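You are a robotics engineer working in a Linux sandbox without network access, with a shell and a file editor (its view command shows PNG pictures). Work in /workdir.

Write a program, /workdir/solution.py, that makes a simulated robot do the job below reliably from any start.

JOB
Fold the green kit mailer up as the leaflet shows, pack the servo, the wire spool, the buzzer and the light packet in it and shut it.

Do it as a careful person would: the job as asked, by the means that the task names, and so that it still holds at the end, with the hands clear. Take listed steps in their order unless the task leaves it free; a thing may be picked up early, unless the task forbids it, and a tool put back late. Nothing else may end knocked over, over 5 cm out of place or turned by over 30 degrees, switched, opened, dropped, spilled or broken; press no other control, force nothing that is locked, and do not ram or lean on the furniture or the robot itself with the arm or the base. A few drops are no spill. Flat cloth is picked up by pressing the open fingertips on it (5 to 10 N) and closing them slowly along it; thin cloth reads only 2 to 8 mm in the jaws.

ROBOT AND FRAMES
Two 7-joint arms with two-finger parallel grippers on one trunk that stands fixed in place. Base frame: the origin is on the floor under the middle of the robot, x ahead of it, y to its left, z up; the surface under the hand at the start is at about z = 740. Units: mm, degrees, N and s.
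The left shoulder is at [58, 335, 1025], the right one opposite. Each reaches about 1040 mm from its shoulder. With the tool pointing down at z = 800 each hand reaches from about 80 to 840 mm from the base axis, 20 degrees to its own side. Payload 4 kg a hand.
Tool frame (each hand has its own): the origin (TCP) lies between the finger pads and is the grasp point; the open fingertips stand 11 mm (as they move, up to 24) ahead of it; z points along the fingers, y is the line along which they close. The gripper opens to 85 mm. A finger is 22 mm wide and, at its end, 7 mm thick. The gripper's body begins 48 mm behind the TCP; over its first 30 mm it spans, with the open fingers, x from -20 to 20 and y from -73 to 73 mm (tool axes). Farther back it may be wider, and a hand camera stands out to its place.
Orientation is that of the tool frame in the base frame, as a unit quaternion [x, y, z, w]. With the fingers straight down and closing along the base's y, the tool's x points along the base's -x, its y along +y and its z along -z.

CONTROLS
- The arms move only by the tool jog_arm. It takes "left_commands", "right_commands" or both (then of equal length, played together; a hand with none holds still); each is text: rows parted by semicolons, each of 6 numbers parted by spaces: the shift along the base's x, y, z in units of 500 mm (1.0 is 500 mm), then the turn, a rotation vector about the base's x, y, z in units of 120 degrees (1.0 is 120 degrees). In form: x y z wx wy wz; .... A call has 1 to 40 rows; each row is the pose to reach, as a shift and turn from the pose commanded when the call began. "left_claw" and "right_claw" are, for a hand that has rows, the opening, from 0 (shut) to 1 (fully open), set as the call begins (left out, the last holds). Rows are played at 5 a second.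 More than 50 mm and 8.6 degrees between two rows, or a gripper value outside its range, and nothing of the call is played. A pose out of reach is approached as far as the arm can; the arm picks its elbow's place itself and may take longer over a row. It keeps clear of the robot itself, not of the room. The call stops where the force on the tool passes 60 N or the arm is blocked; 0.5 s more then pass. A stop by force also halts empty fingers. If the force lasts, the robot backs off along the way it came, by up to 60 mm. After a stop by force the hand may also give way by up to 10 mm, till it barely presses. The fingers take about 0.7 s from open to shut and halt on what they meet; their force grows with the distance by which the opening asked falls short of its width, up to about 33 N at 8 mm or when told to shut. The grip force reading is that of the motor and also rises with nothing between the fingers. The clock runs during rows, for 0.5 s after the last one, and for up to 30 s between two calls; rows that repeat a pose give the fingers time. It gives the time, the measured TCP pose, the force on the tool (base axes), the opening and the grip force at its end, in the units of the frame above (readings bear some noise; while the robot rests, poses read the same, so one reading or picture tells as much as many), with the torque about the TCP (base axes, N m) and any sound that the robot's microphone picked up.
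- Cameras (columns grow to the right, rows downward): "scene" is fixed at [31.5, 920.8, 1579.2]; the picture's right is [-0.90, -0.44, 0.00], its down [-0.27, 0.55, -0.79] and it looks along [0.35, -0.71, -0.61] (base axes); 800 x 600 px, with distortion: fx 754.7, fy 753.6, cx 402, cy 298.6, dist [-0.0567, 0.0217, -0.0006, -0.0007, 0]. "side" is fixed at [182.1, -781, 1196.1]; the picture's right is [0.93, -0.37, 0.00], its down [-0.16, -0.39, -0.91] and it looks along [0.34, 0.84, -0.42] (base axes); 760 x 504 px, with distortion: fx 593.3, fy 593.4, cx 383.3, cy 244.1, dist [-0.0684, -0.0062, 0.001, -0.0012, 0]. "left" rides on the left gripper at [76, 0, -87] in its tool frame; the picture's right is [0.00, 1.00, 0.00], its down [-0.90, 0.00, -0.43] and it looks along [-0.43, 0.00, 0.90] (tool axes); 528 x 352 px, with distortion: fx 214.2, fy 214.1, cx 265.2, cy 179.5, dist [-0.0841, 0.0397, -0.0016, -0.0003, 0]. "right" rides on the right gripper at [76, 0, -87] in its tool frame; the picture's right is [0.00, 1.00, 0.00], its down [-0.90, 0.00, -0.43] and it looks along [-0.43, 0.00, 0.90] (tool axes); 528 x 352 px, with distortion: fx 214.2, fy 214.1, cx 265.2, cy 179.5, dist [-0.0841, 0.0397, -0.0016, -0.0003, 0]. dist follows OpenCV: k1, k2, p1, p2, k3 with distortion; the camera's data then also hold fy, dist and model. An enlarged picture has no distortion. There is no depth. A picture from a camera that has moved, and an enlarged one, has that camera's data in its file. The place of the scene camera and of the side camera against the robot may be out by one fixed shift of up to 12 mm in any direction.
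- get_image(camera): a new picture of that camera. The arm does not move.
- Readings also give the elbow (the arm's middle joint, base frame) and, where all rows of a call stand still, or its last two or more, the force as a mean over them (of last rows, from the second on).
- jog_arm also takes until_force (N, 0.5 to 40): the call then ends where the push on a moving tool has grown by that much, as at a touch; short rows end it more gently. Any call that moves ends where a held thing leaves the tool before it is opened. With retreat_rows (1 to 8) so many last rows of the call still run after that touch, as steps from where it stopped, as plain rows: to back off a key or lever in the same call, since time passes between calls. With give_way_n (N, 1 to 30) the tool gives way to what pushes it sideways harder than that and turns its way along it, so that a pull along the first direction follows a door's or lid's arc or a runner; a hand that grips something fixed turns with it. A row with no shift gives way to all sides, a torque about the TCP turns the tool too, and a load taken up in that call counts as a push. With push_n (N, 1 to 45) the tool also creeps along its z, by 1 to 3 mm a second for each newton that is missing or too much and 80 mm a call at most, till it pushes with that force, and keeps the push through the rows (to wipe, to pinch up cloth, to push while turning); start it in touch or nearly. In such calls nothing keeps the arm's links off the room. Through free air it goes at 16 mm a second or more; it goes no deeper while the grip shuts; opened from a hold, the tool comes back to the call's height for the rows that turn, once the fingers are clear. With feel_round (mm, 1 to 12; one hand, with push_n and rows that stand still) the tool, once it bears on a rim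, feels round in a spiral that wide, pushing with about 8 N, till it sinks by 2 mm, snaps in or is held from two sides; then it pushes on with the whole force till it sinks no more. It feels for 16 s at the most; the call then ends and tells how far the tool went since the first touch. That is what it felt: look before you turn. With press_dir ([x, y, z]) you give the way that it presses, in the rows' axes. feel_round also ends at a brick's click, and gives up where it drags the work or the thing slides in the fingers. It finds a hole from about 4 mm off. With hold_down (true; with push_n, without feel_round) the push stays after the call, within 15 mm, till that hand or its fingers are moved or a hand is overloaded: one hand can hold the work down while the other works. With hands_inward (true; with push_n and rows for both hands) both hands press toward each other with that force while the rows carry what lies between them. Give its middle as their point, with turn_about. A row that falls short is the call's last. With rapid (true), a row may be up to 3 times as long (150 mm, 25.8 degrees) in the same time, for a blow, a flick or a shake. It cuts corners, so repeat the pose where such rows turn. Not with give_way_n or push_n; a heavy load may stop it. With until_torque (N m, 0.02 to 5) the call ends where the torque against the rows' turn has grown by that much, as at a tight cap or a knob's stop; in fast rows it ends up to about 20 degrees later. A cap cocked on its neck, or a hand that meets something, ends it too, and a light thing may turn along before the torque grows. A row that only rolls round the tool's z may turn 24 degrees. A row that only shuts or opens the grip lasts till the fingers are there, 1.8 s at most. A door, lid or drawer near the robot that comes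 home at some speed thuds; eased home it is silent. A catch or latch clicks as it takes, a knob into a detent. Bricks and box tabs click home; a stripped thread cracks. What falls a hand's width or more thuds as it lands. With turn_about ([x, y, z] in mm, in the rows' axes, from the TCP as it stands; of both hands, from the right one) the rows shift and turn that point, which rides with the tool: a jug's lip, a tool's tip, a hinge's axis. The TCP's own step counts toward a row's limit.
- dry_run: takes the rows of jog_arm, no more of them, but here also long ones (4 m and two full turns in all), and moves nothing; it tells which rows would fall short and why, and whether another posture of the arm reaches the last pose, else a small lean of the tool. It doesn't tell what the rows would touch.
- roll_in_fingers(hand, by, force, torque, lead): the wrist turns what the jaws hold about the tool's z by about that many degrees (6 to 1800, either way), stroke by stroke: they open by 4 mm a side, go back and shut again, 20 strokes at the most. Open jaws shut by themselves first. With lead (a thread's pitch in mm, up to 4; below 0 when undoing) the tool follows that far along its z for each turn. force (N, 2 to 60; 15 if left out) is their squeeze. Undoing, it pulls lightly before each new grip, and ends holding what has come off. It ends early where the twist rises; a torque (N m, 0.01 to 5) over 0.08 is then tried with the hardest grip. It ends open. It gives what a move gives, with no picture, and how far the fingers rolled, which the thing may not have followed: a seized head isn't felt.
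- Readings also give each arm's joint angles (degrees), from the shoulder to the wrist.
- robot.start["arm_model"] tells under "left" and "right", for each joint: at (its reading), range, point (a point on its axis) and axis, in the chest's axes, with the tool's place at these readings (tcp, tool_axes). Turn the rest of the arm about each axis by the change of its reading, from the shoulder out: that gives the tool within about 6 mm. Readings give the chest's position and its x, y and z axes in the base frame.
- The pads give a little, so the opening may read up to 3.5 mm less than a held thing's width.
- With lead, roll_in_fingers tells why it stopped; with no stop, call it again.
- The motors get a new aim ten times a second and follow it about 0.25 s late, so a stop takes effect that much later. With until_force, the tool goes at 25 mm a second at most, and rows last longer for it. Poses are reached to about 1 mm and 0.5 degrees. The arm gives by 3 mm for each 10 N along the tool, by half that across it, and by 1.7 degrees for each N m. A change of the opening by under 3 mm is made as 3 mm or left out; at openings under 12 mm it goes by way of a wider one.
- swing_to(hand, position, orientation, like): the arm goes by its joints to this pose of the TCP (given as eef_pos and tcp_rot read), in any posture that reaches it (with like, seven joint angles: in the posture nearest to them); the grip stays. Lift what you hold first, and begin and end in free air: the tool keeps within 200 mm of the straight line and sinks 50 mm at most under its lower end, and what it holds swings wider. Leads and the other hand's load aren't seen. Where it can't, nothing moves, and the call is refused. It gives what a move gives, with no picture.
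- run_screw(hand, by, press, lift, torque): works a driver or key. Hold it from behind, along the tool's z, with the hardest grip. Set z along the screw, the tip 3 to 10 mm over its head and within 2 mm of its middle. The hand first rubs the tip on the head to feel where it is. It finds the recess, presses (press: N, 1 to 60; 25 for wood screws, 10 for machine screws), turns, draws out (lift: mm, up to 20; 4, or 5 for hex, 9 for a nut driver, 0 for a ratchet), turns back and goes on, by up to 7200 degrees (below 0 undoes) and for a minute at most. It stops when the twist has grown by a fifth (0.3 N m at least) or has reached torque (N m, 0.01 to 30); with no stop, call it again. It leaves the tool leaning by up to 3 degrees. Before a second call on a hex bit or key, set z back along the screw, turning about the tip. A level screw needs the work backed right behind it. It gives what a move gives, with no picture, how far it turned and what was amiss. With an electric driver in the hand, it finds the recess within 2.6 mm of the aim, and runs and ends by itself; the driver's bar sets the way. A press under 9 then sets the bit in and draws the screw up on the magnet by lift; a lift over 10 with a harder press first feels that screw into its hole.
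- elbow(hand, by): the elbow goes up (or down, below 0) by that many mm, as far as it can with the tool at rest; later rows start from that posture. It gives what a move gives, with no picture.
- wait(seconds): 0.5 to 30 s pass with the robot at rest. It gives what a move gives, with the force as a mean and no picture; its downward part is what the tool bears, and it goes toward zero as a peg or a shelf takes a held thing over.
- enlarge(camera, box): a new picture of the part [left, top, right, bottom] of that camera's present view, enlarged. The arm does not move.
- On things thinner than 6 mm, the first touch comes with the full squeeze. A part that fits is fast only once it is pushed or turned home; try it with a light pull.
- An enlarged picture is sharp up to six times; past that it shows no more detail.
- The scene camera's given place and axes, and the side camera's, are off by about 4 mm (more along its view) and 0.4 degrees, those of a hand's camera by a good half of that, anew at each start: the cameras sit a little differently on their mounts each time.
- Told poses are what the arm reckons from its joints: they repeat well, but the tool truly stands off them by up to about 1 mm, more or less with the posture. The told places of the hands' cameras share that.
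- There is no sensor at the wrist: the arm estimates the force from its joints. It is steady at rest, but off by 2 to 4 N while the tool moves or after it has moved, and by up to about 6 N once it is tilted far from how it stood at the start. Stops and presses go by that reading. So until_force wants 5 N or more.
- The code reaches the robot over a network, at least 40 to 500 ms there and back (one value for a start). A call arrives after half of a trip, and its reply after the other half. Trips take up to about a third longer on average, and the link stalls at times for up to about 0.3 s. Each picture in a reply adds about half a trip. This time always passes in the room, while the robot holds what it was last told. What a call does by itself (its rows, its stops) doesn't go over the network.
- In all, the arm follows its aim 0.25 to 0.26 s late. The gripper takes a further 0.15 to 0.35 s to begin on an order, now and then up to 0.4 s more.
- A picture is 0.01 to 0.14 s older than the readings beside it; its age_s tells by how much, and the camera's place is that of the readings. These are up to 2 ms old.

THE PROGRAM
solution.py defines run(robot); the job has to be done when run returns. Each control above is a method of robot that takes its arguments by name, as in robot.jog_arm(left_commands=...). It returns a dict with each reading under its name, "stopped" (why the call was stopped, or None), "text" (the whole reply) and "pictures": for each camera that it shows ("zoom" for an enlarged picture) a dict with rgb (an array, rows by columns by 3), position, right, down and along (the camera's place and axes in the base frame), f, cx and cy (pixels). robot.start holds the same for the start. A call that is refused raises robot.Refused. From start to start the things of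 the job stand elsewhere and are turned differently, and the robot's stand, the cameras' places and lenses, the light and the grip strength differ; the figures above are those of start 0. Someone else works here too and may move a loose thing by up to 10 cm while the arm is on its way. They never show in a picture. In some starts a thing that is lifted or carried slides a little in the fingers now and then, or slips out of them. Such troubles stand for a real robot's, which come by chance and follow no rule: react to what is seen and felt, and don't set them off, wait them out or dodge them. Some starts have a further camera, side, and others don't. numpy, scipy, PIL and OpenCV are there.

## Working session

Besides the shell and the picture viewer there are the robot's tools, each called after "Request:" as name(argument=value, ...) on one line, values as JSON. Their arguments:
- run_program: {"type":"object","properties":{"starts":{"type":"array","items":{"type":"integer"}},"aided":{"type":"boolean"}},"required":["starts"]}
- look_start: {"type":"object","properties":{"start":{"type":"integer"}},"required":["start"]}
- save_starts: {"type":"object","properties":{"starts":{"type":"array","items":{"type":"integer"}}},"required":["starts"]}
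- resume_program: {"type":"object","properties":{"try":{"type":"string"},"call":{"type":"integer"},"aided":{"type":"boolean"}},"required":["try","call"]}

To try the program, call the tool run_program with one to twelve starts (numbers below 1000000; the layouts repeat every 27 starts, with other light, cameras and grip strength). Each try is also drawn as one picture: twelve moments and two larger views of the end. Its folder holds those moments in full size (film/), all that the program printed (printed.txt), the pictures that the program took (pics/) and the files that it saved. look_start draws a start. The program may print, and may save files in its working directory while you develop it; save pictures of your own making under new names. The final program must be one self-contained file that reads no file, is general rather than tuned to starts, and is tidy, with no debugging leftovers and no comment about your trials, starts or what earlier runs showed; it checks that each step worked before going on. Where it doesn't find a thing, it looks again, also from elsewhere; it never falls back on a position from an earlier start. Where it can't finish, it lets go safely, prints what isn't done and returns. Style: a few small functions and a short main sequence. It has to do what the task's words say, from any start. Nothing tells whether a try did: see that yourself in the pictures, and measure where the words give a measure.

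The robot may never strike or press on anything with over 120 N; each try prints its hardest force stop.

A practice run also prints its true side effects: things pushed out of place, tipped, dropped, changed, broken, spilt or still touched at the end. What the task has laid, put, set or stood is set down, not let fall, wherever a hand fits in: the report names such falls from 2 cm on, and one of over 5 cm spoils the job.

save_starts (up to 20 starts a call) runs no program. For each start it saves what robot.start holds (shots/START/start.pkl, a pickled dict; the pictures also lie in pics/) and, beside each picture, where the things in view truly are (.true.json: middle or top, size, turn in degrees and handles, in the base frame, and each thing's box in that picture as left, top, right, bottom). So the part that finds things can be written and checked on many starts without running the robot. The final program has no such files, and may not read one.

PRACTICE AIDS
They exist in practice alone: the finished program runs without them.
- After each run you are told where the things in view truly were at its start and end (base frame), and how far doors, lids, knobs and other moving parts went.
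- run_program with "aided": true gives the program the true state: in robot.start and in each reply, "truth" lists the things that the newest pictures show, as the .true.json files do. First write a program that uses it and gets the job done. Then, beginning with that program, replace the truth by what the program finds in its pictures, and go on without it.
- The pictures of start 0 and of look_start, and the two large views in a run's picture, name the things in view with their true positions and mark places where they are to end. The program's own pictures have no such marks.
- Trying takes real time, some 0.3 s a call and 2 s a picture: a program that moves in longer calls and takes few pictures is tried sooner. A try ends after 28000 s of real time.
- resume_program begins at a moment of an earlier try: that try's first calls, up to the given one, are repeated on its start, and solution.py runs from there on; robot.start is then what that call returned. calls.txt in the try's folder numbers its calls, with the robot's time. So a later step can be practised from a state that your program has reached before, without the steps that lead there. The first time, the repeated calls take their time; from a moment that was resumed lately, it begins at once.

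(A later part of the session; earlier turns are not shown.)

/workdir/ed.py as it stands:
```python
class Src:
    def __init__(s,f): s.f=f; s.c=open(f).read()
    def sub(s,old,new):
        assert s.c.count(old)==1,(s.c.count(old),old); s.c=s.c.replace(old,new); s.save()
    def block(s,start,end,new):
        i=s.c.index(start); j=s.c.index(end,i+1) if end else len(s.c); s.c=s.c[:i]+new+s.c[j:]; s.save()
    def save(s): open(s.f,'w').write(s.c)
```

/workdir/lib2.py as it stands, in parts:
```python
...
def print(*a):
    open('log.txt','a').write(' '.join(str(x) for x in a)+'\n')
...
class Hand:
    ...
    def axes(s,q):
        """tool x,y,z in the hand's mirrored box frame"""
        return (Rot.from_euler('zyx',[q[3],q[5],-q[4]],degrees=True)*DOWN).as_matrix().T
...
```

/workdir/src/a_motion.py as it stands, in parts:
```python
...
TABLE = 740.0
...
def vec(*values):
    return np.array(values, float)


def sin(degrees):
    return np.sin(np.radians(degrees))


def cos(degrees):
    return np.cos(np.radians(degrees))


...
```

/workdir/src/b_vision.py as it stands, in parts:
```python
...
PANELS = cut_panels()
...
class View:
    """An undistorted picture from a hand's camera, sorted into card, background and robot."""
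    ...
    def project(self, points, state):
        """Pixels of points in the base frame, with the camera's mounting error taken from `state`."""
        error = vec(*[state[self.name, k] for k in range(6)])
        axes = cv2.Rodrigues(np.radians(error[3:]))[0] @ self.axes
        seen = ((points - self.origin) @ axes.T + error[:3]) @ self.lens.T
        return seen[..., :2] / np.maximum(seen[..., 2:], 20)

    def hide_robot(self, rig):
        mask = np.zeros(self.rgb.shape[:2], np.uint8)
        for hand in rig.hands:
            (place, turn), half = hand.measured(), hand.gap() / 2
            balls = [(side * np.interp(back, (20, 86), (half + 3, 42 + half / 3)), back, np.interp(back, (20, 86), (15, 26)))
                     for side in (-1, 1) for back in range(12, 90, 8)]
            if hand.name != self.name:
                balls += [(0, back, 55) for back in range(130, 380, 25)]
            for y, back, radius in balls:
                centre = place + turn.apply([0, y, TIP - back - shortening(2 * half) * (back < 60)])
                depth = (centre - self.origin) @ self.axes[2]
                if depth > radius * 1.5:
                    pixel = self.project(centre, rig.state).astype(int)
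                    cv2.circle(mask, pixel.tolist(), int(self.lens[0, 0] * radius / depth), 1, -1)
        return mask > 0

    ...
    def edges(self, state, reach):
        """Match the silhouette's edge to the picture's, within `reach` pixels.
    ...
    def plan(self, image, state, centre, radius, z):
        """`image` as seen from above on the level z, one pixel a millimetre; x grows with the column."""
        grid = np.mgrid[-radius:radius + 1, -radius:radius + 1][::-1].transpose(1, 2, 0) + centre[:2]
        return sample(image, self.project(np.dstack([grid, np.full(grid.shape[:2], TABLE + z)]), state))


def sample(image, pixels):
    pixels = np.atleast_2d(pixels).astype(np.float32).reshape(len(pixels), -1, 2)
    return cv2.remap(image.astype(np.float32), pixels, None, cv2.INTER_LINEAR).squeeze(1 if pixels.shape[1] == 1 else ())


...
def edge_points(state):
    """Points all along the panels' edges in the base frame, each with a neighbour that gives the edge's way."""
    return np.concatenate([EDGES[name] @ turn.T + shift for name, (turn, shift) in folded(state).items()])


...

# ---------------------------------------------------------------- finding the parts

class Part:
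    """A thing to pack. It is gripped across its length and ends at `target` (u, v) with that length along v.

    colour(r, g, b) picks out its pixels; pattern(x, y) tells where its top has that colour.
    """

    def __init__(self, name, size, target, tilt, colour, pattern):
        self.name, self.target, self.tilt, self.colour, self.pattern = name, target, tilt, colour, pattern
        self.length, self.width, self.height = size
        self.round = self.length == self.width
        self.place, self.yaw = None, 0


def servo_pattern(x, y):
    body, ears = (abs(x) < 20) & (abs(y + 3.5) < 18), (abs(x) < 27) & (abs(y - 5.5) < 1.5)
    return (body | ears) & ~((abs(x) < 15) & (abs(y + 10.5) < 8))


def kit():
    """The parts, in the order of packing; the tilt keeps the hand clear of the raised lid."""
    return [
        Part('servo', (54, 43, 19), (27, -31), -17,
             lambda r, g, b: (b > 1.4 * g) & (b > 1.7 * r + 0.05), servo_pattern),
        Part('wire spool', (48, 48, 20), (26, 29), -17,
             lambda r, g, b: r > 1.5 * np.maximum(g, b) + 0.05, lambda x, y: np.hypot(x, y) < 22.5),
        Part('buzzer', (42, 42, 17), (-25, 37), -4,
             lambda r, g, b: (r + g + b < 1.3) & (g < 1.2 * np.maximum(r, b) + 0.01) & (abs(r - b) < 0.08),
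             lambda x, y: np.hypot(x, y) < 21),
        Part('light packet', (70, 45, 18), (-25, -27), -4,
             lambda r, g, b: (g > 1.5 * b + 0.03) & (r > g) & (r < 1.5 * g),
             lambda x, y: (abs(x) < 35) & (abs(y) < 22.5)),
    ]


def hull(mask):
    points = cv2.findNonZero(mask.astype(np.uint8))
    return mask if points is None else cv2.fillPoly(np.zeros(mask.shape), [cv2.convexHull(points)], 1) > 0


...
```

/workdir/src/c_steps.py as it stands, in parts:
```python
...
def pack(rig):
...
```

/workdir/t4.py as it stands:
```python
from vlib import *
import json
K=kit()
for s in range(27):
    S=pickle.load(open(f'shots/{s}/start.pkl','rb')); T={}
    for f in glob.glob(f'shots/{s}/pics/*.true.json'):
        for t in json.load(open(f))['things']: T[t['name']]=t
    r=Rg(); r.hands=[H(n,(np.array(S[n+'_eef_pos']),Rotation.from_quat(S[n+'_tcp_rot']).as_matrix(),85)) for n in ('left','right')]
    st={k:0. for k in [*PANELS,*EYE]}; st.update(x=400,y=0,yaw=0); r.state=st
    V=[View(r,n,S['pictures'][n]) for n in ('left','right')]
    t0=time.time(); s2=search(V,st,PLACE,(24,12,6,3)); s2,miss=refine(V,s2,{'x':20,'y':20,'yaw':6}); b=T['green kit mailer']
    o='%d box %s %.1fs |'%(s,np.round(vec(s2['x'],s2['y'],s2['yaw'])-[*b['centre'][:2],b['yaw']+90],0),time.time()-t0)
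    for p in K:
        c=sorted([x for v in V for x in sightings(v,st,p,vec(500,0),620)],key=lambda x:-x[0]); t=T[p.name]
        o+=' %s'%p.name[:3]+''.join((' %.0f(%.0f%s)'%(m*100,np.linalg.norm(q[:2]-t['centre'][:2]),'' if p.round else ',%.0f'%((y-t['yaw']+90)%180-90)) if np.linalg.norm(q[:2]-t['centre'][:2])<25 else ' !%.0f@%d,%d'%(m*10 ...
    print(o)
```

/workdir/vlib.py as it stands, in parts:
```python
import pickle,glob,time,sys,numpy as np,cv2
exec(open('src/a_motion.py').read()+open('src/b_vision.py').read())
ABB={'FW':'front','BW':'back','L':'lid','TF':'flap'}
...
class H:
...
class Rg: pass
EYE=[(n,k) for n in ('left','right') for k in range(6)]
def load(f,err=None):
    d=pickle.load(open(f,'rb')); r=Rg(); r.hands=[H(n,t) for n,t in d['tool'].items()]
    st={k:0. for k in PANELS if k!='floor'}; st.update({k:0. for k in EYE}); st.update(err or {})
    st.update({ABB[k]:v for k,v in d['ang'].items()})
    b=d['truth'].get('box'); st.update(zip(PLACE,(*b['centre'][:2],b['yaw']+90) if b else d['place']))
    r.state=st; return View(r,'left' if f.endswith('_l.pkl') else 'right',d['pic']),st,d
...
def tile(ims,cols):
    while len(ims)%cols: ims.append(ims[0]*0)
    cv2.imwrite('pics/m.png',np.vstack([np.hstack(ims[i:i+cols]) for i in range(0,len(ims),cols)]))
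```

```bash
cd /workdir && cat > t6.py <<'E'
from vlib import *
import json
K={p.name:p for p in kit()}
ims=[]
def add(v,st,p,c):
    col=p.colour(*v.channels/v.white)&~v.robot
    rgb=np.dstack([v.plan(v.rgb[...,k],st,c,50,p.height) for k in (2,1,0)]).astype('u1'); m=v.plan(col,st,c,50,p.height)>.5
    ims.append(cv2.resize(np.vstack([rgb,np.dstack([m.astype('u1')*255]*3)]),None,fx=1.5,fy=1.5))
    q=v.project(c+[0,0,9],st).astype(int)
for s in range(12):
    S=pickle.load(open(f'shots/{s}/start.pkl','rb')); T={}
    for f in glob.glob(f'shots/{s}/pics/*.true.json'):
        for t in json.load(open(f))['things']: T[t['name']]=t
    r=Rg(); r.hands=[H(n,(np.array(S[n+'_eef_pos']),Rotation.from_quat(S[n+'_tcp_rot']).as_matrix(),85)) for n in ('left','right')]
    st={k:0. for k in [*PANELS,*EYE]}; r.state=st
    add(View(r,'left',S['pictures']['left']),st,K['servo'],vec(*T['servo']['centre']))
for n,sl in (('servo',slice(0,12)),('buzzer',slice(2,14))):
  for f in sorted(glob.glob('runs/04[234]_*/s*over_%s*.pkl'%n))[sl]:
    v,st,d=load(f); add(v,st,K[n],vec(*d['truth'][n]['centre']))
tile(ims,12)
E
python3 t6.py
```

```text
(no output)
```

View /workdir/pics/m.png

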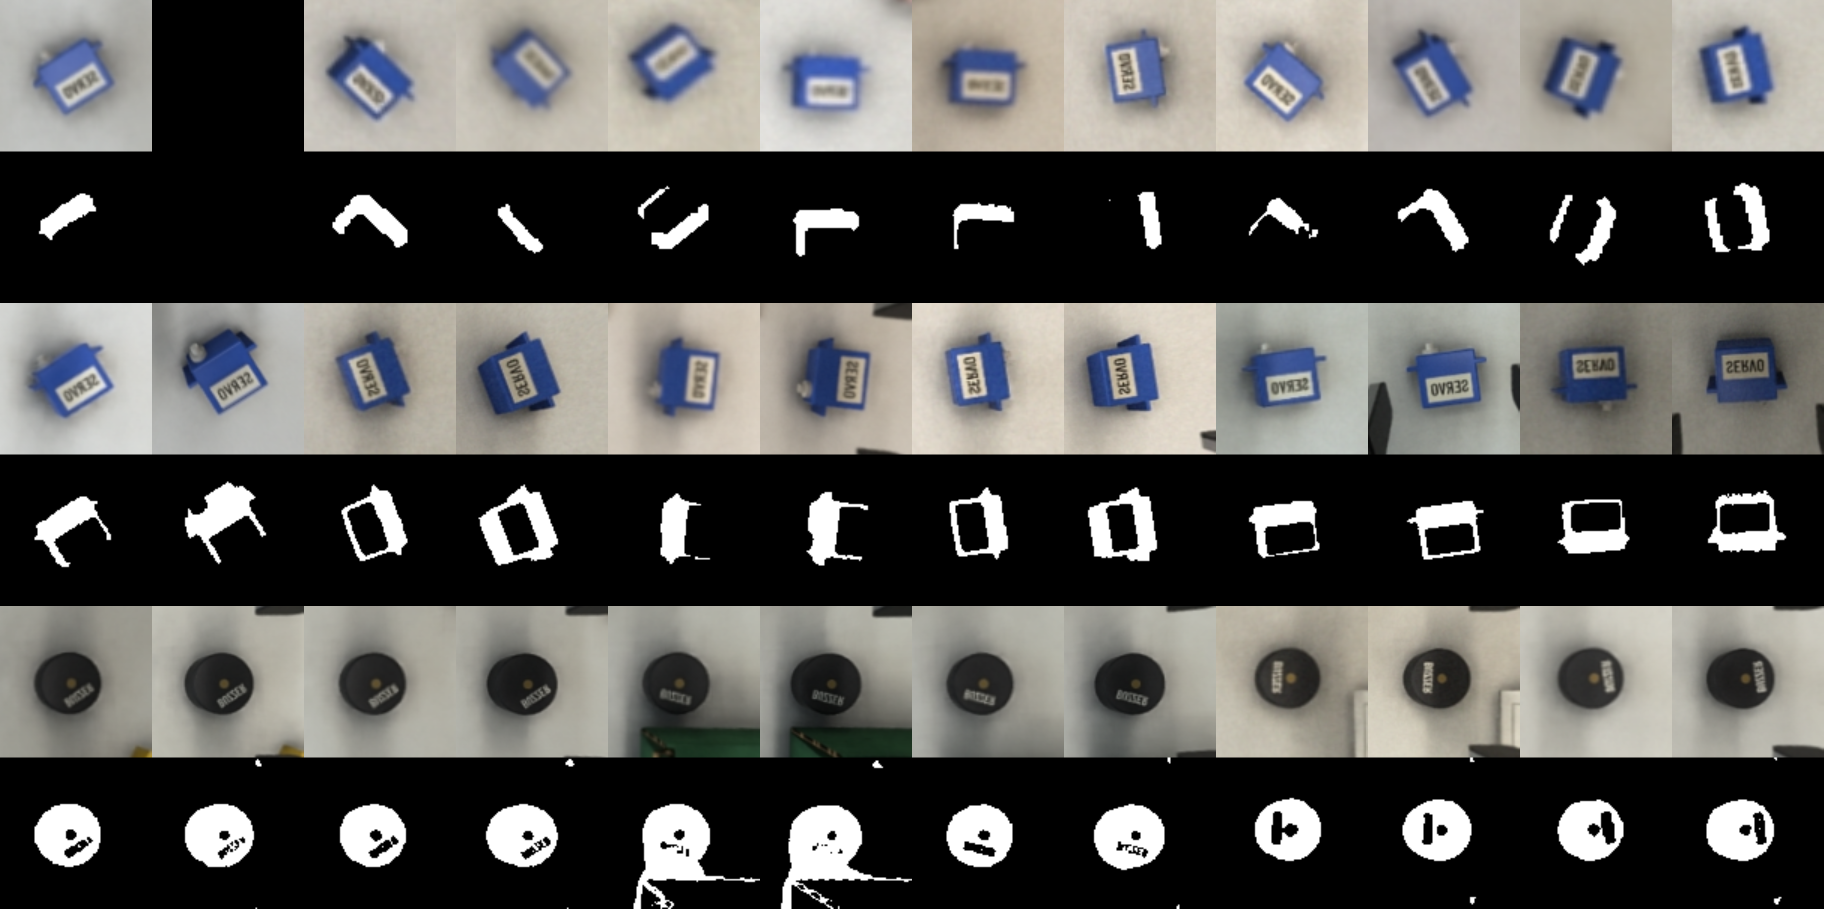

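```bash
cd /workdir && python3 - <<'E'
from ed import Src
s=Src('src/b_vision.py')
s.block("# ---------------------------------------------------------------- finding the parts",None,'''# ---------------------------------------------------------------- finding the parts

class Part:
    """A thing to pack. It is gripped across its length and ends at `target` (u, v) with that length along v.

    colour(r, g, b) is high on it; pattern(x, y) tells where its top has that colour, `sides` how much its sides have.
    """

    def __init__(self, name, size, target, tilt, colour, pattern, sides):
        self.name, self.target, self.tilt = name, target, tilt
        self.colour, self.pattern, self.sides = colour, pattern, sides
        self.length, self.width, self.height = size
        self.round = self.length == self.width
        self.place, self.yaw = None, 0


def servo_pattern(x, y):
    body, ears = (abs(x) < 20) & (abs(y + 3.5) < 18), (abs(x) < 27) & (abs(y - 5.5) < 1.5)
    return (body | ears) & ~((abs(x) < 15) & (abs(y + 10.5) < 8))


def blackness(r, g, b):
    return -np.minimum(0.8, np.maximum(np.max([r, g, b], 0), 1.5 * g / (np.maximum(r, b) + 0.01) - 1.5))


def kit():
    """The parts, in the order of packing; the tilt keeps the hand clear of the raised lid."""
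    return [
        Part('servo', (54, 43, 19), (27, -31), -17, lambda r, g, b: b - np.maximum(r, g), servo_pattern, 0.8),
        Part('wire spool', (48, 48, 20), (26, 29), -17, lambda r, g, b: r - 1.2 * g,
             lambda x, y: np.hypot(x, y) < 22.5, 0.1),
        Part('buzzer', (42, 42, 17), (-25, 37), -4, blackness, lambda x, y: np.hypot(x, y) < 21, 1),
        Part('light packet', (70, 45, 18), (-25, -27), -4, lambda r, g, b: np.minimum(r, g) - b,
             lambda x, y: (abs(x) < 35) & (abs(y) < 22.5), 0.7),
    ]


def hull(points, size):
    return cv2.fillPoly(np.zeros(size, np.float32), [cv2.convexHull(points.round().astype(np.int32))], 1)


def match(part, patch, slant):
    """Best likeness (0 to 1) of the part to a patch in which its foot shows shifted by `slant`, with offset and yaw."""
    y, x = np.mgrid[-48:49, -48:49]
    best = 0, vec(0, 0), 0
    for yaw in range(0, 1 if part.round else 360, 3):
        top = part.pattern(x * cos(yaw) + y * sin(yaw), y * cos(yaw) - x * sin(yaw))
        points = np.argwhere(top)[:, ::-1]
        whole = hull(np.r_[points, points + slant], top.shape)
        model = cv2.GaussianBlur(top + part.sides * (whole - hull(points, top.shape)), (0, 0), 1.5)
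        window = cv2.dilate(whole, np.ones((13, 13)))
        likeness = 2 * cv2.matchTemplate(patch, model, cv2.TM_CCORR)
        likeness /= (model ** 2).sum() + cv2.matchTemplate(patch ** 2, window, cv2.TM_CCORR)
        _, peak, _, at = cv2.minMaxLoc(likeness)
        if peak > best[0]:
            best = peak, vec(*at) - len(likeness) // 2, yaw
    return best


def sightings(view, state, part, centre, radius, level=0):
    """Patches of the part's colour and shape round `centre`, each as (likeness, place, yaw of its length)."""
    colour, z = part.colour(*view.channels / view.white), level + part.height
    colour[view.robot] = np.median(colour)
    above = view.plan(colour, state, centre, radius, z)
    blobs = cv2.GaussianBlur(above, (0, 0), 10) - cv2.GaussianBlur(above, (0, 0), 30)
    for spot in np.argwhere((blobs > 0.06) & (blobs == cv2.dilate(blobs, np.ones((41, 41)))))[:, ::-1]:
        middle = spot + centre[:2] - radius
        patch = view.plan(colour, state, middle, 66, z)
        low, high = np.median(patch), np.percentile(patch[46:-46, 46:-46], 85)
        if high - low > 0.15:
            slant = (view.origin[:2] - middle) * part.height / (view.origin[2] - TABLE - level)
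            likeness, offset, yaw = match(part, np.clip((patch - low) / (high - low), 0, 1).astype(np.float32), slant)
            if likeness > 0.75:
                yield likeness, vec(*(middle + offset), TABLE + level), yaw
''')
s.sub("cv2.INTER_LINEAR)","cv2.INTER_LINEAR, borderMode=cv2.BORDER_REPLICATE)")
E
cat >> vlib.py <<'E'
_C={}
def calib(run):
    if run in _C: return _C[run]
    import os
    if os.path.exists(run+'/cal.p'): _C[run]=pickle.load(open(run+'/cal.p','rb')); return _C[run]
    from scipy.optimize import least_squares
    err={}
    for h in 'lr':
        L=[load(f) for f in sorted(glob.glob(run+'/s*_%s.pkl'%h))]
        L=[(v,st) for v,st,d in L if 'box' in d['truth'] and max(abs(st[k]) for k in PANELS if k!='floor')<1]
        if not L: continue
        keys=[(L[0][0].name,k) for k in range(6)]; x=np.zeros(6+len(L))
        for reach in (8,4,2,2):
            S=lambda x,i:{**L[i][1],**dict(zip(keys,x[:6])),'yaw':L[i][1]['yaw']+x[6+i]}
            M=[v.edges(S(x,i),reach) for i,(v,st) in enumerate(L)]
            x=least_squares(lambda x:np.concatenate([((L[i][0].project(edge_points(S(x,i))[w,0],S(x,i))-f)*n).sum(1) for i,(w,n,f) in enumerate(M)]+[x[:3]/2,x[3:]/.3]),x,loss='soft_l1').x
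        err.update(zip(keys,x[:6]))
    pickle.dump(err,open(run+'/cal.p','wb')); _C[run]=err; print(run,np.round(list(err.values()),2)); return err
E
cat > t5.py <<'E'
from vlib import *
import os
K={p.name:p for p in kit()}
for n,p in K.items():
    o=n+':'
    for f in sorted(glob.glob('runs/04[234]_*/s*over_%s*.pkl'%n.replace(' ','_'))):
        v,st,d=load(f,calib(os.path.dirname(f))); t=d['truth'].get(n)
        if not t: continue
        c=sorted(sightings(v,st,p,vec(*t['centre'])+[20,-10,0],130),key=lambda x:-x[0]); tc=vec(*t['centre'][:2])+(3.5*vec(-sin(t['yaw']),cos(t['yaw'])) if n=='servo' else 0)
        o+=' |'+''.join(' %.0f(%.1f%s)'%(m*100,np.linalg.norm(q[:2]-tc),'' if p.round else ',%.0f'%((y-t['yaw']+(180 if n=='servo' else 90))%(360 if n=='servo' else 180)-(180 if n=='servo' else 90))) for m,q,y in c)
    print(o)
E
time python3 t5.py; time python3 t4.py | cut -d'|' -f2 | cat -n
```

```text
runs/042_start0 [ 1.03 -3.72 -0.65 -0.13 -0.22 -0.31 -5.07 -4.47  0.3  -0.07 -0.22  0.2 ]
runs/042_start13 [-3.65 -3.65 -0.72 -0.36  0.03 -0.6   0.92 -0.45 -0.62  0.26 -0.04 -0.15]
runs/042_start24 [ 1.56  0.92  2.59  0.02 -0.4   0.46 -2.86 -0.8   3.17  0.05  0.13 -0.22]
runs/042_start7 [-0.95 -3.28  4.79 -0.26 -0.35 -0.21 -3.78  0.89  2.7   0.28  0.25 -0.46]
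runs/043_start1 [-0.97 -1.87 -0.08  0.1  -0.44 -0.2  -4.   -0.6   4.81  0.06 -0.1  -0.29]
runs/043_start23 [ 1.75  1.68 -1.08  0.06 -0.06 -0.13 -2.31 -0.65 -0.36 -0.24  0.01  0.04]
runs/044_start0 [ 0.96 -1.16 -0.42  0.09 -0.28 -0.09 -7.03 -3.08  1.69 -0.01  0.09 -0.04]
runs/044_start1 [-0.89 -1.26 -0.11  0.23 -0.47 -0.2  -4.67 -0.11  4.56  0.13 -0.05 -0.27]
runs/044_start23 [ 1.71  1.3  -1.21  0.01 -0.06 -0.14 -2.35 -0.64 -0.26 -0.24  0.03  0.05]
runs/044_start7 [-1.35 -3.46  4.55 -0.28 -0.27 -0.23 -3.79  0.82  2.94  0.33  0.27 -0.39]
servo: | 95(3.0,-1) | 92(4.9,-1) | 96(0.8,-3) | 93(2.5,-3) | 98(3.5,-1) | 97(2.5,-1) | 97(2.5,0) | 93(2.9,0) | 95(1.6,-1) | 97(2.9,-1) | 96(3.7,1) | 96(3.5,1) | 95(2.1,2) | 92(2.1,-1) | 95(1.5,2) | 97(2.5,-1) | 96(3.7,1) | 95(3.5,1) | 97(3.7,-1) | 94(3.7,-1) | 96(1.5,0) | 93(2.1,0)
runs/043_start7 [-1.13 -3.94  4.72 -0.34 -0.27 -0.3  -3.95  0.32  3.01  0.32  0.29 -0.35]
wire spool: | 95(2.2) | 93(4.1) 76(169.2) | 95(3.2) | 93(3.2) | 94(0.0) | 93(1.0) | 95(1.0) | 96(1.4) | 95(1.4) | 94(1.4) | 95(1.4) | 95(1.4) | 96(1.4) | 95(1.0) 80(144.3) 79(146.3) | 95(1.4) | 96(1.4) | 95(2.2) | 93(2.2) 77(169.7) | 96(1.4) | 94(4.5) | 95(1.4) | 93(2.2) | 96(1.4) | 95(0.0) 80(143.8) 77(148.1) | 96(1.0) | 94(0.0) 77(169.7) | 95(1.4) | 96(1.4) | 96(1.4) | 93(2.2)
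buzzer: | 96(1.4) | 97(2.0) 80(203.3) | 97(1.4) | 97(1.4) | 97(1.4) | 97(2.2) 81(202.1) | 92(2.2) 88(176.7) | 93(2.2) 81(202.1) | 97(2.2) | 97(2.2) 76(155.2) 75(59.7) | 94(2.0) 83(131.0) | 95(1.0) 82(133.1) 79(149.3) | 95(2.2) 85(138.2) | 96(2.2) 85(138.5) | 95(2.2) | 95(3.2) | 95(1.0) 84(97.4) | 96(2.2) 85(175.6) 84(178.7) 84(97.4) | 95(1.4) 85(139.0) | 96(2.2) 85(138.3) | 96(2.2) | 97(2.2) 82(200.8) | 95(1.0) 84(97.4) | 97(2.2) 85(175.3) 84(178.4) 84(98.0) | 95(2.2) | 97(1.4) | 95(2.2) 85(139.2) | 96(2.2) 85(138.5) | 97(1.0) | 97(7.0) 82(195.4) | 95(1.0) | 96(2.2)
light packet: | 94(2.8,0) 88(3.2,0) | 91(4.2,0) 85(5.0,0) | 92(2.0,-1) 91(1.4,-1) | 91(1.4,-1) 88(3.0,-1) | 90(4.0,0) 90(3.0,0) 81(174.8,-90) | 89(4.0,0) 88(3.0,0) | 92(1.0,1) 92(0.0,1) | 91(1.0,1) 88(3.2,-2) | 91(3.2,-2) 87(6.0,-2) | 88(5.1,-5) 87(2.2,1) | 93(2.8,0) 92(3.6,0) | 91(2.0,0) 91(2.2,0) | 91(4.1,1) 86(6.0,1) | 88(5.0,-5) 88(3.0,1) | 93(2.2,0) 88(4.1,0) | 91(3.2,0) 85(3.6,0) | 91(1.4,0) 88(4.1,0) | 90(2.0,0) 90(1.4,0) | 92(3.0,-2) 87(6.0,1) | 88(5.1,-5) 87(3.2,1) | 93(2.2,0) 93(3.2,0) | 91(1.0,0) 90(2.2,0)
     1	 ser 98(3,-1) wir 95(2) 93(10) !88@673,-254 !82@591,-596 !80@379,602 buz 94(4) !85@663,99 !84@658,77 !84@660,-10 !84@586,-67 !84@975,2 !84@584,-89 !84@592,160 !83@434,-174 !83@441,250 !83@376,622 !83@329,158 !83@373,-174 !83@962,-1 !83@336,-537 !82@586,137 !82@380,-32 !82@787,-140 !81@491,-616 !81@1070,40 !80@642,-30 !80@851,-163 !80@1036,403 !79@1039,185 !79@983,219 !79@1013,-100 !79@1012,-326 !79@984,132 !78@850,-204 lig 97(6,0) !92@532,-626 90(13,-3)
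     2	 ser wir 95(7) !83@355,-404 !80@326,-28 !80@351,450 buz 95(3) !87@919,38 !85@723,55 !85@436,-195 !85@829,52 !85@698,30 !85@528,138 !84@882,-278 !84@886,166 !84@439,-209 !84@386,-233 !84@536,-67 !83@574,16 !83@348,469 !83@539,-49 !83@322,-7 !82@351,-247 !82@697,6 !82@438,159 !82@577,35 !81@1138,355 !80@1004,-129 !80@1034,212 !79@950,-260 !79@1039,-21 !79@888,261 !79@952,-453 !79@848,230 !75@707,65 lig 89(5,-4) !79@160,-391
     3	 ser 94(2,4) wir 96(2) !89@474,-629 88(5) !84@419,-505 !84@402,-231 !84@427,-259 !83@544,-504 !75@550,602 !75@551,392 buz 94(4) 94(1) !87@942,-90 !86@455,-638 !85@674,86 !85@666,-24 !85@666,14 !84@765,239 !84@431,-159 !84@589,-79 !84@393,267 !84@455,262 !84@601,165 !84@325,173 !83@586,-63 !83@369,-155 !83@315,207 !83@869,402 !83@280,-115 !83@325,-589 !82@601,150 !82@887,108 !82@741,211 !81@740,192 !81@427,-511 !80@878,248 !80@426,-554 !80@983,109 !80@1058,166 !80@939,361 !80@754,275 !80@549,-556 !79@1061,435 !78@901,276 !78@528,-511 !77@926,-604 !77@926,-603 !77@926,-602 !77@928,-404 !76@1102,48 !76@891,448 lig 96(2,0) 95(1,0) !81@476,-638 !77@481,-510
     4	 ser 96(3,2) !75@468,519 wir 95(4) !80@320,-38 !80@256,484 !77@456,577 buz 96(3) 91(6) !87@886,95 !87@939,-26 !86@886,-341 !86@422,-254 !85@427,-271 !85@589,26 !85@610,-47 !85@587,45 !84@557,-154 !84@362,-266 !83@338,142 !83@702,-24 !83@253,504 !83@315,-17 !83@552,-137 !83@841,165 !83@257,-292 !83@366,-284 !82@727,-3 !79@1041,-515 !79@1051,247 !78@720,41 !77@1042,-267 !76@1051,-20 !76@886,-404 !75@870,213 lig
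     5	 ser 95(4,-2) 82(11,76) wir 95(3) 94(1) !88@435,-218 !87@423,-595 !85@438,-201 !84@368,-591 !81@492,-589 !80@472,-208 !80@473,-226 buz 93(4) 93(4) !86@885,-171 !85@576,94 !84@1074,-431 !84@334,217 !83@229,234 !83@521,-80 !83@495,147 !83@238,-588 !82@886,292 !82@290,-178 !81@1083,94 !80@708,177 !80@1085,361 !79@481,-606 !79@1024,-14 !79@1023,-268 !78@379,-606 !78@1049,14 !77@996,132 !77@687,136 !75@820,206 lig 96(2,0) 94(4,0) 92(9,12) 90(13,12) !86@443,-582 !85@443,-490 !85@443,-535 !85@443,-396 !85@443,-397 !85@443,-445 !85@443,-308 !85@443,-356
     6	 ser 92(3,-2) !82@588,520 !76@607,253 wir !97@610,-81 95(5) !92@607,-48 !86@470,-498 !86@484,-209 !83@504,-244 81(2) !81@592,-493 !80@346,153 buz 95(4) 92(11) !86@599,-595 !86@661,101 !86@493,-104 !86@610,24 !85@864,-11 !85@864,-76 !84@661,129 !84@640,227 !84@608,53 !84@626,202 !83@374,303 !83@544,265 !83@437,-121 !83@342,172 !82@351,-484 !82@314,13 !82@1063,64 !81@990,270 !81@797,-82 !81@480,-516 !81@795,-40 !80@1000,502 !79@985,-64 !78@984,-268 !77@581,-514 !76@478,-614 lig 96(3,1) 96(2,1) !81@473,-515 !80@583,-512 !78@537,-505
     7	 ser 96(4,0) !79@957,486 wir 95(4) !88@528,-599 !83@391,-286 !83@468,-594 !80@350,91 !78@591,-591 buz 92(3) !86@990,141 !83@346,113 !83@703,-47 !82@381,638 !82@388,-18 !82@352,-598 !82@510,210 !80@1138,-485 !80@1059,-336 !79@1062,410 !78@1061,-103 !78@1063,188 !77@478,-609 !76@983,-263 !75@989,-51 lig 87(2,-1) !75@30,-256
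     8	 ser 99(4,0) wir 94(2) !85@447,-549 !84@499,-544 !84@506,-245 83(2) !83@539,-247 !80@338,164 buz 95(1) !86@887,-138 !85@695,176 !85@618,100 !85@880,253 !84@380,-140 !84@538,-62 !83@410,279 !83@550,163 !83@333,185 !82@384,36 !82@708,244 !82@612,-7 !81@816,369 !81@335,-514 !81@811,20 !81@538,182 !80@1020,464 !79@701,184 !79@1020,263 !79@1023,-292 !78@1023,-73 !78@1061,592 !76@836,-127 lig 94(3,1) 91(5,1) !87@446,-570
     9	 ser 98(4,1) wir 95(4) !87@530,-603 !87@590,-183 86(8) !85@467,-601 !84@592,-151 !80@304,138 !80@328,512 !80@635,-188 !80@608,-147 !78@594,-599 !77@590,-167 !76@588,536 !76@588,536 !76@588,616 !76@588,475 !76@588,398 buz 94(2) !86@617,-47 !85@616,160 !85@615,136 !85@660,35 !84@459,-210 !84@526,161 !83@325,531 !83@300,159 !83@514,-185 !83@349,207 !83@525,186 !83@617,-24 !82@331,-117 !81@640,105 !79@1003,-37 !79@1083,-361 !79@1082,-115 !78@987,-331 !78@1001,342 !78@959,-98 !77@483,-611 !76@990,139 lig 96(4,0) 94(2,6) 89(8,0) 86(9,6) !76@533,-607
    10	 ser 95(2,1) 90(4,1) !76@399,566 !76@388,638 wir !95@654,-184 94(2) 92(5) !87@569,633 !87@398,-276 !82@384,-310 !80@331,518 buz 95(4) 95(1) !90@410,-535 !89@1066,-43 !89@410,-602 !87@661,-76 !87@212,-121 !87@502,-437 !86@502,-470 !86@832,112 !86@502,-507 !86@561,-214 !86@502,-553 !86@502,-553 !86@502,-405 !86@966,-15 !86@658,118 !86@502,-588 !86@502,-588 !86@502,-588 !86@502,-369 !85@388,147 !85@658,100 !85@561,-221 !85@559,132 !85@799,61 !84@566,142 !84@510,-245 !84@1015,28 !83@993,-260 !83@688,56 !83@327,537 !83@388,157 !83@210,221 !83@664,-69 !83@421,-195 !82@955,113 !82@838,-150 !82@269,-408 !82@990,224 !81@330,-188 !81@1096,-27 !81@265,-150 !81@1095,-340 !80@1138,319 !80@972,-31 !79@269,58 !79@268,106 !79@1138,23 !78@777,-151 !78@-68,-150 !77@270,-306 lig 96(2,1) 94(3,1) !85@569,638
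    11	 ser 97(4,3) wir !88@687,-147 !85@678,-206 !85@680,-172 !83@531,-498 !81@590,-489 81(12) buz 94(5) 92(10) !89@1138,30 !87@632,55 !86@677,202 !85@487,-77 !85@377,316 !85@426,-86 !85@674,183 !84@265,149 !84@-102,268 !84@1005,81 !84@487,-96 !84@624,7 !84@489,-507 !83@437,323 !83@426,-104 !83@352,258 !83@489,-638 !83@273,-92 !83@263,259 !82@262,223 !82@800,272 !82@359,-444 !82@828,324 !80@957,345 !80@1022,-196 !80@666,68 !80@1024,193 !80@978,-26 !79@811,349 !78@1023,445 !76@793,301 lig 96(4,4) !95@530,-635 92(6,4) 92(7,4) !91@530,-515 91(14,4)
    12	 ser 96(6,2) 95(5,2) wir 95(6) !87@579,-557 !86@561,-239 !85@518,-552 !81@603,-245 !80@385,588 !79@646,-549 buz 94(5) !88@1048,-118 !87@1100,509 !87@556,225 !86@897,224 !86@495,235 !86@693,85 !85@866,176 !85@740,-40 !85@648,-121 !84@726,-65 !84@482,-181 !84@555,229 !84@647,-109 !84@496,240 !83@675,111 !83@381,607 !83@335,222 !83@696,95 !83@343,-529 !82@420,-169 !82@386,-35 !81@880,153 !80@1048,361 !79@660,-630 !78@656,-629 !77@1060,144 !75@533,-570 lig 95(7,0) 90(4,0)
    13	 ser 93(1,0) !85@618,362 !85@618,449 !85@618,449 !85@618,531 !85@618,621 84(7,0) wir 94(1) 92(2) !87@477,-601 !86@421,-417 !85@419,-599 !82@453,-424 !80@294,63 !77@544,-596 buz 95(1) 92(1) !87@658,60 !86@780,92 !86@408,266 !86@322,-134 !85@597,135 !85@382,-147 !85@657,46 !85@939,-255 !85@467,253 !84@553,-101 !84@383,-154 !83@224,584 !83@289,84 !83@598,119 !83@1006,-58 !83@750,45 !83@233,-246 !83@545,-95 !82@326,185 !82@607,-51 !81@1097,335 !80@1102,30 !79@1024,-380 !79@1024,-141 !78@937,199 !77@430,-610 !76@610,313 !76@609,405 !75@933,-561 !75@608,588 !75@609,495 !75@609,495 lig 94(4,1) 91(2,1) !76@483,-605
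    14	 ser 98(5,0) wir 96(5) !85@539,-117 !82@556,-153 !80@364,219 buz 96(4) !85@539,-22 !85@896,230 !85@609,137 !84@576,331 !84@820,-9 !83@539,-12 !83@359,240 !83@693,139 !83@616,153 !82@367,-409 !82@838,-31 !82@489,-55 !82@330,12 !81@857,51 !81@818,-49 !80@823,-194 !80@714,128 !79@1086,480 !79@717,195 !79@1086,223 !78@1020,45 !78@1138,-324 !78@879,-611 !78@1021,-174 !77@881,620 !77@881,619 lig 94(3,-1) 93(2,-1)
    15	 ser 93(4,-4) wir !97@589,-288 91(4) !89@588,-273 !86@359,-267 86(4) !80@318,145 !80@341,482 !77@347,-305 buz 95(1) !91@596,-584 !91@596,-545 !91@596,-544 !90@595,-451 !90@595,-415 89(1) !87@811,42 !86@619,-92 !85@628,106 !84@508,-225 !84@627,93 !84@620,-79 !83@338,502 !83@314,166 !83@366,165 !83@539,136 !83@324,-587 !82@453,-245 !82@344,-188 !82@939,42 !82@982,-335 !80@1029,44 !79@584,-638 !79@1027,273 !79@1046,-319 !79@1049,-89 !78@480,-638 !77@1138,-464 !77@858,-220 !75@851,-122 lig 87(4,4) 87(2,1) 84(9,22)
    16	 ser 94(4,0) wir !95@703,-345 95(3) 92(4) !86@524,-601 !86@374,-316 !86@467,-599 !82@373,-358 !80@386,589 !79@593,-597 buz 95(3) !86@694,-27 !86@565,186 !86@514,214 !85@988,-296 !85@421,168 !85@661,58 !84@372,-168 !84@571,208 !84@521,235 !84@947,-73 !84@641,-147 !83@987,130 !83@383,609 !83@300,173 !83@549,-164 !83@658,34 !83@967,-33 !82@387,-36 !80@1081,-349 !80@1081,-87 !79@1030,403 !79@479,-610 !79@1077,74 !78@1029,205 !76@989,-425 lig 93(3,1) 90(5,-2) !78@530,-606
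    17	 ser 97(3,0) !76@846,580 wir 96(3) 95(1) !90@431,-500 !84@299,-237 !82@370,-495 buz 94(1) !87@803,-17 !85@571,262 !84@562,251 !84@793,118 !84@1040,-80 !84@387,-45 !83@531,101 !83@251,333 !83@1138,613 !83@858,72 !83@261,-507 !83@824,7 !82@695,147 !82@321,369 !82@1119,75 !82@308,72 !80@1122,-214 !80@523,67 !80@379,-513 !79@500,-561 !79@1013,-135 !79@326,-55 !79@823,-154 !78@480,-509 !78@833,1 !78@375,-638 !76@858,-70 !76@1038,41 lig 86(4,-1) !80@40,-189
    18	 ser 95(3,2) 81(7,-73) !77@489,623 !77@490,524 !76@490,463 wir 92(2) !90@566,-207 !87@412,-605 !86@383,-312 85(11) !82@377,-355 !80@311,561 buz 96(1) !88@567,-602 !87@568,-353 87(6) !86@436,168 !86@612,-29 !86@376,186 !85@378,193 !84@934,145 !84@322,-229 !84@290,112 !84@494,-185 !84@559,49 !83@439,174 !83@307,580 !83@219,230 !83@613,-36 !83@229,-617 !83@582,-148 !82@558,41 !82@314,-123 !81@262,-211 !81@939,-324 !80@998,357 !79@1138,-246 !79@997,49 !79@1000,129 !79@970,-32 !77@927,-91 lig 95(4,-2) 91(4,1) !79@481,-613
    19	 ser 96(4,1) wir !96@603,-351 95(4) !87@480,-256 !84@422,-547 !81@544,-547 !80@307,575 !80@321,109 !78@508,-282 !77@1070,18 buz 95(2) !87@894,73 !86@733,148 !85@932,-159 !85@621,-78 !84@433,202 !84@487,175 !84@901,429 !83@972,38 !83@304,594 !83@483,-196 !83@316,129 !83@754,180 !83@584,7 !83@572,-175 !82@873,350 !82@325,-559 !82@311,-137 !82@731,128 !82@751,218 !82@936,301 !82@868,185 !81@1088,25 !81@553,-613 !80@1025,358 !79@1026,108 !79@1004,-118 !79@1004,-331 !79@1138,-446 !79@429,-565 !78@892,215 !76@531,-562 !75@428,-604 !75@932,-621 !75@932,-621 !75@901,638 lig 95(2,1) 94(4,1) !76@483,-556
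    20	 ser 98(1,-1) wir 95(2) !87@336,-271 !85@520,-193 !85@488,-184 !84@491,-556 !83@367,-557 !80@325,-27 buz !89@891,-175 !88@892,191 !86@393,-137 !86@695,145 !86@548,187 !85@518,-9 !85@570,68 !85@694,97 !83@839,-206 !83@321,-6 !83@695,610 !83@695,569 83(6) !83@696,533 !83@696,491 !83@696,408 !83@696,449 !83@697,369 !83@697,286 !83@697,328 !82@698,249 !82@697,245 !82@343,7 !82@844,-623 !81@845,-534 !81@846,-454 !80@494,-602 !80@846,-368 !80@870,-200 !80@484,-560 !79@875,-494 !79@1030,-460 !78@1041,467 !78@1030,-206 !78@1040,240 !77@374,-562 !76@381,-603 !76@890,279 !75@888,-295 lig 95(4,1) 91(10,1) !81@427,-563
    21	 ser 96(4,-2) wir 96(3) !87@560,-242 !86@561,-210 !84@587,-199 !82@496,-596 !81@599,-230 !80@316,113 buz 95(2) !87@877,117 !86@1083,17 !85@891,-126 !85@891,-126 !85@566,76 !85@562,58 !84@522,-125 !84@856,232 !83@525,-102 !83@484,101 !83@337,498 !83@388,-235 !83@311,134 !83@394,-612 !83@701,175 !82@485,122 !82@342,-135 !81@731,212 !81@841,77 !81@314,-570 !80@700,158 !79@1019,-127 !79@1015,71 !78@1021,-361 !78@1020,300 !76@480,-616 lig 95(3,-1) 93(6,-1) !92@434,-624 89(12,-16) !82@583,-605 !82@583,-604 !81@583,-550 !81@583,-528 !81@582,-372 !81@582,-471 !81@582,-421 !81@582,-421 !77@580,-380 !77@580,-334 !77@580,-335 !77@580,-427 !76@580,-474 !76@580,-521 !76@580,-522 !76@580,-567
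    22	 ser 96(6,-1) wir 95(7) !90@496,-599 !88@373,-267 87(1) !85@381,-281 !81@390,-319 !80@224,574 !80@333,196 !76@553,623 !75@553,487 buz 97(1) 96(6) !88@483,-608 !87@850,2 !87@1138,466 !86@606,51 !86@806,125 !86@363,-193 !85@614,40 !85@674,203 !85@890,-143 !85@764,352 !85@370,-204 !84@535,114 !84@775,226 !84@881,-486 !84@793,94 !84@528,-128 !84@975,543 !83@220,593 !83@898,-507 !83@659,152 !83@390,212 !83@519,-116 !83@328,216 !83@594,-62 !83@544,103 !83@229,-241 !83@329,216 !83@604,-73 !82@338,-546 !82@880,106 !81@786,256 !80@1111,-303 !80@1030,294 !79@1034,7 !79@1113,-43 !78@1018,-7 !77@862,74 !77@980,225 !77@659,170 !77@871,-632 !75@666,232 lig 93(4,-1) !92@378,-580 !92@378,-508 !92@378,-436 91(8,-13) 91(3,-1) !86@497,-624
    23	 ser 97(2,-2) wir 95(3) !95@501,-286 93(8) !89@594,-204 !88@597,-191 !83@547,-545 !80@347,180 !77@1074,86 !77@633,-218 !76@636,-204 buz 95(3) !90@543,-585 !85@943,196 !84@614,20 !84@576,-82 !83@497,-91 !83@292,636 !83@342,201 !83@456,254 !83@302,-176 !83@352,-489 !82@490,-111 !82@568,99 !82@395,276 !81@962,18 !79@1021,-43 !79@915,-49 !78@1024,-255 !78@932,-465 !76@774,104 !76@933,-571 !76@933,-572 !75@942,-313 lig 96(4,1) 95(10,-2) 93(4,1) 91(9,-5) !86@519,-565 !77@540,-561
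    24	 ser 95(2,1) wir !84@430,-404 !83@462,-385 !80@320,-10 !80@342,479 buz 91(2) !87@580,-72 !87@833,-324 !85@190,-312 !84@536,8 !84@891,78 !84@541,-174 !84@450,-202 !84@463,-174 !83@891,-355 !83@338,499 !83@316,11 !83@347,-203 !83@568,-47 !81@837,169 !80@698,-19 !79@1067,41 !79@1067,285 !79@1034,-226 !79@1033,-461 !79@718,48 !76@891,131 lig 95(1,0) 93(3,0)
    25	 ser 98(2,-1) wir 95(2) !86@478,-250 !81@494,-284 !81@504,-596 !80@321,537 buz 95(4) 93(5) !86@574,75 !85@352,-201 !84@500,112 !84@502,136 !84@492,-605 !84@571,56 !84@349,221 !83@506,-92 !83@317,557 !83@329,126 !83@505,-113 !82@336,-527 !82@321,-119 !82@725,145 !82@838,316 !81@884,-211 !81@696,119 !80@891,256 !80@953,-307 !79@996,115 !79@953,-115 !78@999,328 !78@713,184 !77@1023,15 !75@875,580 !75@876,540 lig 94(2,1) 91(1,1)
    26	 ser 94(2,1) wir 95(2) !85@398,-497 !80@426,-512 !80@327,-18 buz 95(2) !87@773,40 !86@755,25 !86@636,-56 !85@604,-252 !85@938,-282 !85@511,137 !85@506,-249 !85@939,142 !84@901,223 !84@599,-240 !84@662,-160 !84@558,103 !84@775,93 !84@639,-74 !83@329,535 !83@323,3 !83@510,-260 !83@413,99 !82@338,-238 !82@527,638 !82@1138,-48 !80@1138,6 !80@1066,-243 !80@1062,-486 !79@1138,292 !78@934,611 !77@933,311 !77@934,456 lig 93(2,0) 93(2,0)
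    27	 ser 96(2,-1) 92(6,5) wir !96@421,-318 95(2) 94(7) !88@464,-608 !87@655,-162 !86@644,-210 !84@257,119 !84@653,-179 !84@255,100 !79@643,-201 !79@592,-599 !76@1138,-107 buz 95(5) !93@425,-598 !91@425,-512 90(4) !89@425,-425 !86@525,-155 !86@612,-19 !85@598,181 !85@383,-139 !85@473,-183 !85@523,-170 !85@998,-93 !84@591,167 !84@255,116 !84@988,191 !84@505,198 !84@474,-197 !84@992,-307 !84@380,-154 !84@951,-35 !84@652,82 !84@813,87 !84@1025,69 !83@224,57 !83@226,247 !83@222,594 !83@236,-607 !83@786,34 !83@232,-242 !83@837,-91 !82@1046,-60 !82@1026,-19 !81@937,85 !81@840,-186 !81@1138,-28 !81@1052,62 !81@1053,353 !80@1138,-358 !79@782,-184 !79@779,-100 !78@263,-143 !78@480,-622 !77@1002,61 lig 97(4,-1) 97(1,-1) 96(1,-1) 91(7,2) !83@584,-620 !80@538,-614 !76@476,-617
real	0m36.015s
user	0m42.294s
sys	0m1.061s

real	1m47.204s
user	1m39.321s
sys	0m9.121s
```

```bash
cd /workdir && python3 - <<'E'
from ed import Src
s=Src('src/b_vision.py')
s.sub("lambda r, g, b: r - 1.2 * g,","lambda r, g, b: np.maximum(0, r - g - abs(g - b)),")
s.sub("""        mask = np.zeros(self.rgb.shape[:2], np.uint8)
        for hand in rig.hands:""","""        mask = cv2.dilate(np.pad(self.rgb[1:-1, 1:-1].max(2) == 0, 1, constant_values=1).astype(np.uint8), None)
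        for hand in rig.hands:""")
s.sub("""    above = view.plan(colour, state, centre, radius, z)
""","""    above = view.plan(colour, state, centre, radius, z)
    disc = cv2.getStructuringElement(cv2.MORPH_ELLIPSE, (11, 11))      # closes the lettering
""")
s.sub("patch = view.plan(colour, state, middle, 66, z)","patch = cv2.morphologyEx(view.plan(colour, state, middle, 66, z), cv2.MORPH_CLOSE, disc)")
s.sub("patch[46:-46, 46:-46], 85)","patch[46:-46, 46:-46], 75)")
s.sub("likeness > 0.75","likeness > 0.8")
E
cat > t4.py <<'E'
from vlib import *
import json
K=kit(); R={p.name:[] for p in K}
for s in range(27):
    S=pickle.load(open(f'shots/{s}/start.pkl','rb')); T={}
    for f in glob.glob(f'shots/{s}/pics/*.true.json'):
        for t in json.load(open(f))['things']: T[t['name']]=t
    r=Rg(); r.hands=[H(n,(np.array(S[n+'_eef_pos']),Rotation.from_quat(S[n+'_tcp_rot']).as_matrix(),85)) for n in ('left','right')]
    st={k:0. for k in [*PANELS,*EYE]}; st.update(x=400,y=0,yaw=0); r.state=st
    V=[View(r,n,S['pictures'][n]) for n in ('left','right')]
    for p in K:
        c=[x for v,y in zip(V,(300,-300)) for x in sightings(v,st,p,vec(500,y),310)]; t=T[p.name]
        ok=[np.linalg.norm(q[:2]-t['centre'][:2])<25 for m,q,y in c]
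        R[p.name].append('%d/%d'%(100*max([x[0] for x,o in zip(c,ok) if o]+[0]),100*max([x[0] for x,o in zip(c,ok) if not o]+[0])))
for n in R: print(n,*R[n])
E
cat > t5.py <<'E'
from vlib import *
import os
K={p.name:p for p in kit()}
for n,p in K.items():
    o=n+':'
    for f in sorted(glob.glob('runs/04[234]_*/s*over_%s*.pkl'%n.replace(' ','_'))):
        v,st,d=load(f,calib(os.path.dirname(f))); t=d['truth'].get(n)
        if not t: continue
        c=sorted(sightings(v,st,p,vec(*t['centre'])+[20,-10,0],130),key=lambda x:-x[0])[:1]; tc=vec(*t['centre'][:2])+(3.5*vec(-sin(t['yaw']),cos(t['yaw'])) if n=='servo' else 0)
        o+=''.join(' %.0f(%.0f,%.0f%s)'%(m*100,(q[:2]-tc)@v.axes[1,:2]/np.linalg.norm(v.axes[1,:2]),(q[:2]-tc)@v.axes[0,:2],'' if p.round else ',%.0f'%((y-t['yaw']+(180 if n=='servo' else 90))%(360 if n=='servo' else 180)-(180 if n=='servo' else 90))) for m,q,y in c) or ' -'
    print(o)
E
python3 t5.py; time python3 t4.py
```

```text
servo: 95(4,1,2) 93(5,-2,-1) 95(1,0,-3) 94(2,-1,-3) 98(3,0,-1) 97(2,-1,-1) 97(-2,-0,0) 93(-2,-2,0) 96(-1,1,-1) 97(3,-1,-1) 96(-1,-3,1) 95(-3,-0,1) 96(2,1,2) 93(3,-1,-1) 96(0,1,2) 97(3,-0,-1) 96(-1,-3,1) 95(-3,-0,1) 97(-3,-1,-1) 94(-4,-1,-1) 96(-1,-0,0) 93(-1,-2,0)
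wire spool: 99(2,-1) 96(4,-1) 98(3,-1) 97(3,-1) 97(0,0) 97(-0,-1) 99(0,-1) 99(1,-1) 98(1,-1) 97(1,-1) 98(-1,-1) 98(-1,-1) 99(-1,-1) 98(-1,-0) 99(1,-1) 99(1,-1) 98(1,-2) 96(1,-2) 98(-1,-1) 98(-4,-2) 99(-1,-1) 97(-1,-2) 99(-1,-1) 98(-1,0) 98(-1,-0) 97(-1,0) 99(1,-1) 99(0,-1) 99(1,-1) 96(1,-1)
buzzer: 99(1,1) 98(0,2) 98(-1,1) 98(-1,1) 99(-1,1) 99(-2,1) 93(-2,1) 94(-2,1) 99(-2,1) 98(-2,1) 98(2,0) 98(1,0) 99(-2,1) 99(-2,1) 99(-2,1) 99(-3,1) 99(-0,1) 98(2,1) 99(-1,1) 99(-2,1) 99(-1,2) 98(-1,2) 99(0,1) 98(2,1) 99(2,1) 99(1,1) 99(-2,1) 99(-2,1) 99(-1,0) 99(7,0) 99(-0,1) 99(-2,1)
light packet: 98(2,2,0) 98(4,2,0) 98(-1,1,-1) 98(-0,1,-1) 96(-0,4,0) 97(0,4,0) 98(0,0,1) 98(-0,-1,-2) 97(3,1,-2) 95(-1,5,-5) 98(-2,3,0) 99(-2,1,0) 97(4,1,1) 95(0,5,-5) 98(1,2,0) 98(2,3,0) 98(1,1,0) 97(1,2,0) 97(3,-0,1) 95(-1,5,-5) 98(-1,3,0) 99(-1,-0,0)
servo 98/0 0/0 94/0 95/0 95/0 93/0 96/0 98/0 98/0 96/0 96/0 96/0 94/0 97/0 94/0 95/0 96/0 95/0 96/0 98/0 96/0 96/0 96/0 95/0 97/0 95/0 96/0
wire spool 97/0 97/0 97/0 96/0 96/0 96/0 96/0 97/0 96/0 98/0 81/0 97/0 95/0 97/0 91/0 96/0 97/0 95/0 96/0 96/0 99/0 96/0 96/0 0/0 96/0 96/0 96/0
buzzer 99/85 99/86 97/86 99/85 94/87 97/85 96/88 99/87 96/85 97/87 98/86 97/87 98/87 99/86 98/87 96/85 98/87 97/85 97/87 0/85 98/85 99/88 98/84 0/87 97/85 99/87 98/89
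light packet 98/0 0/0 99/0 0/0 98/0 99/82 0/0 97/0 98/0 98/0 94/0 98/0 97/0 98/0 85/0 98/0 0/0 98/0 98/0 98/81 97/0 97/0 98/0 98/0 98/0 98/0 97/81
real	0m40.568s
user	0m39.856s
sys	0m1.210s
```

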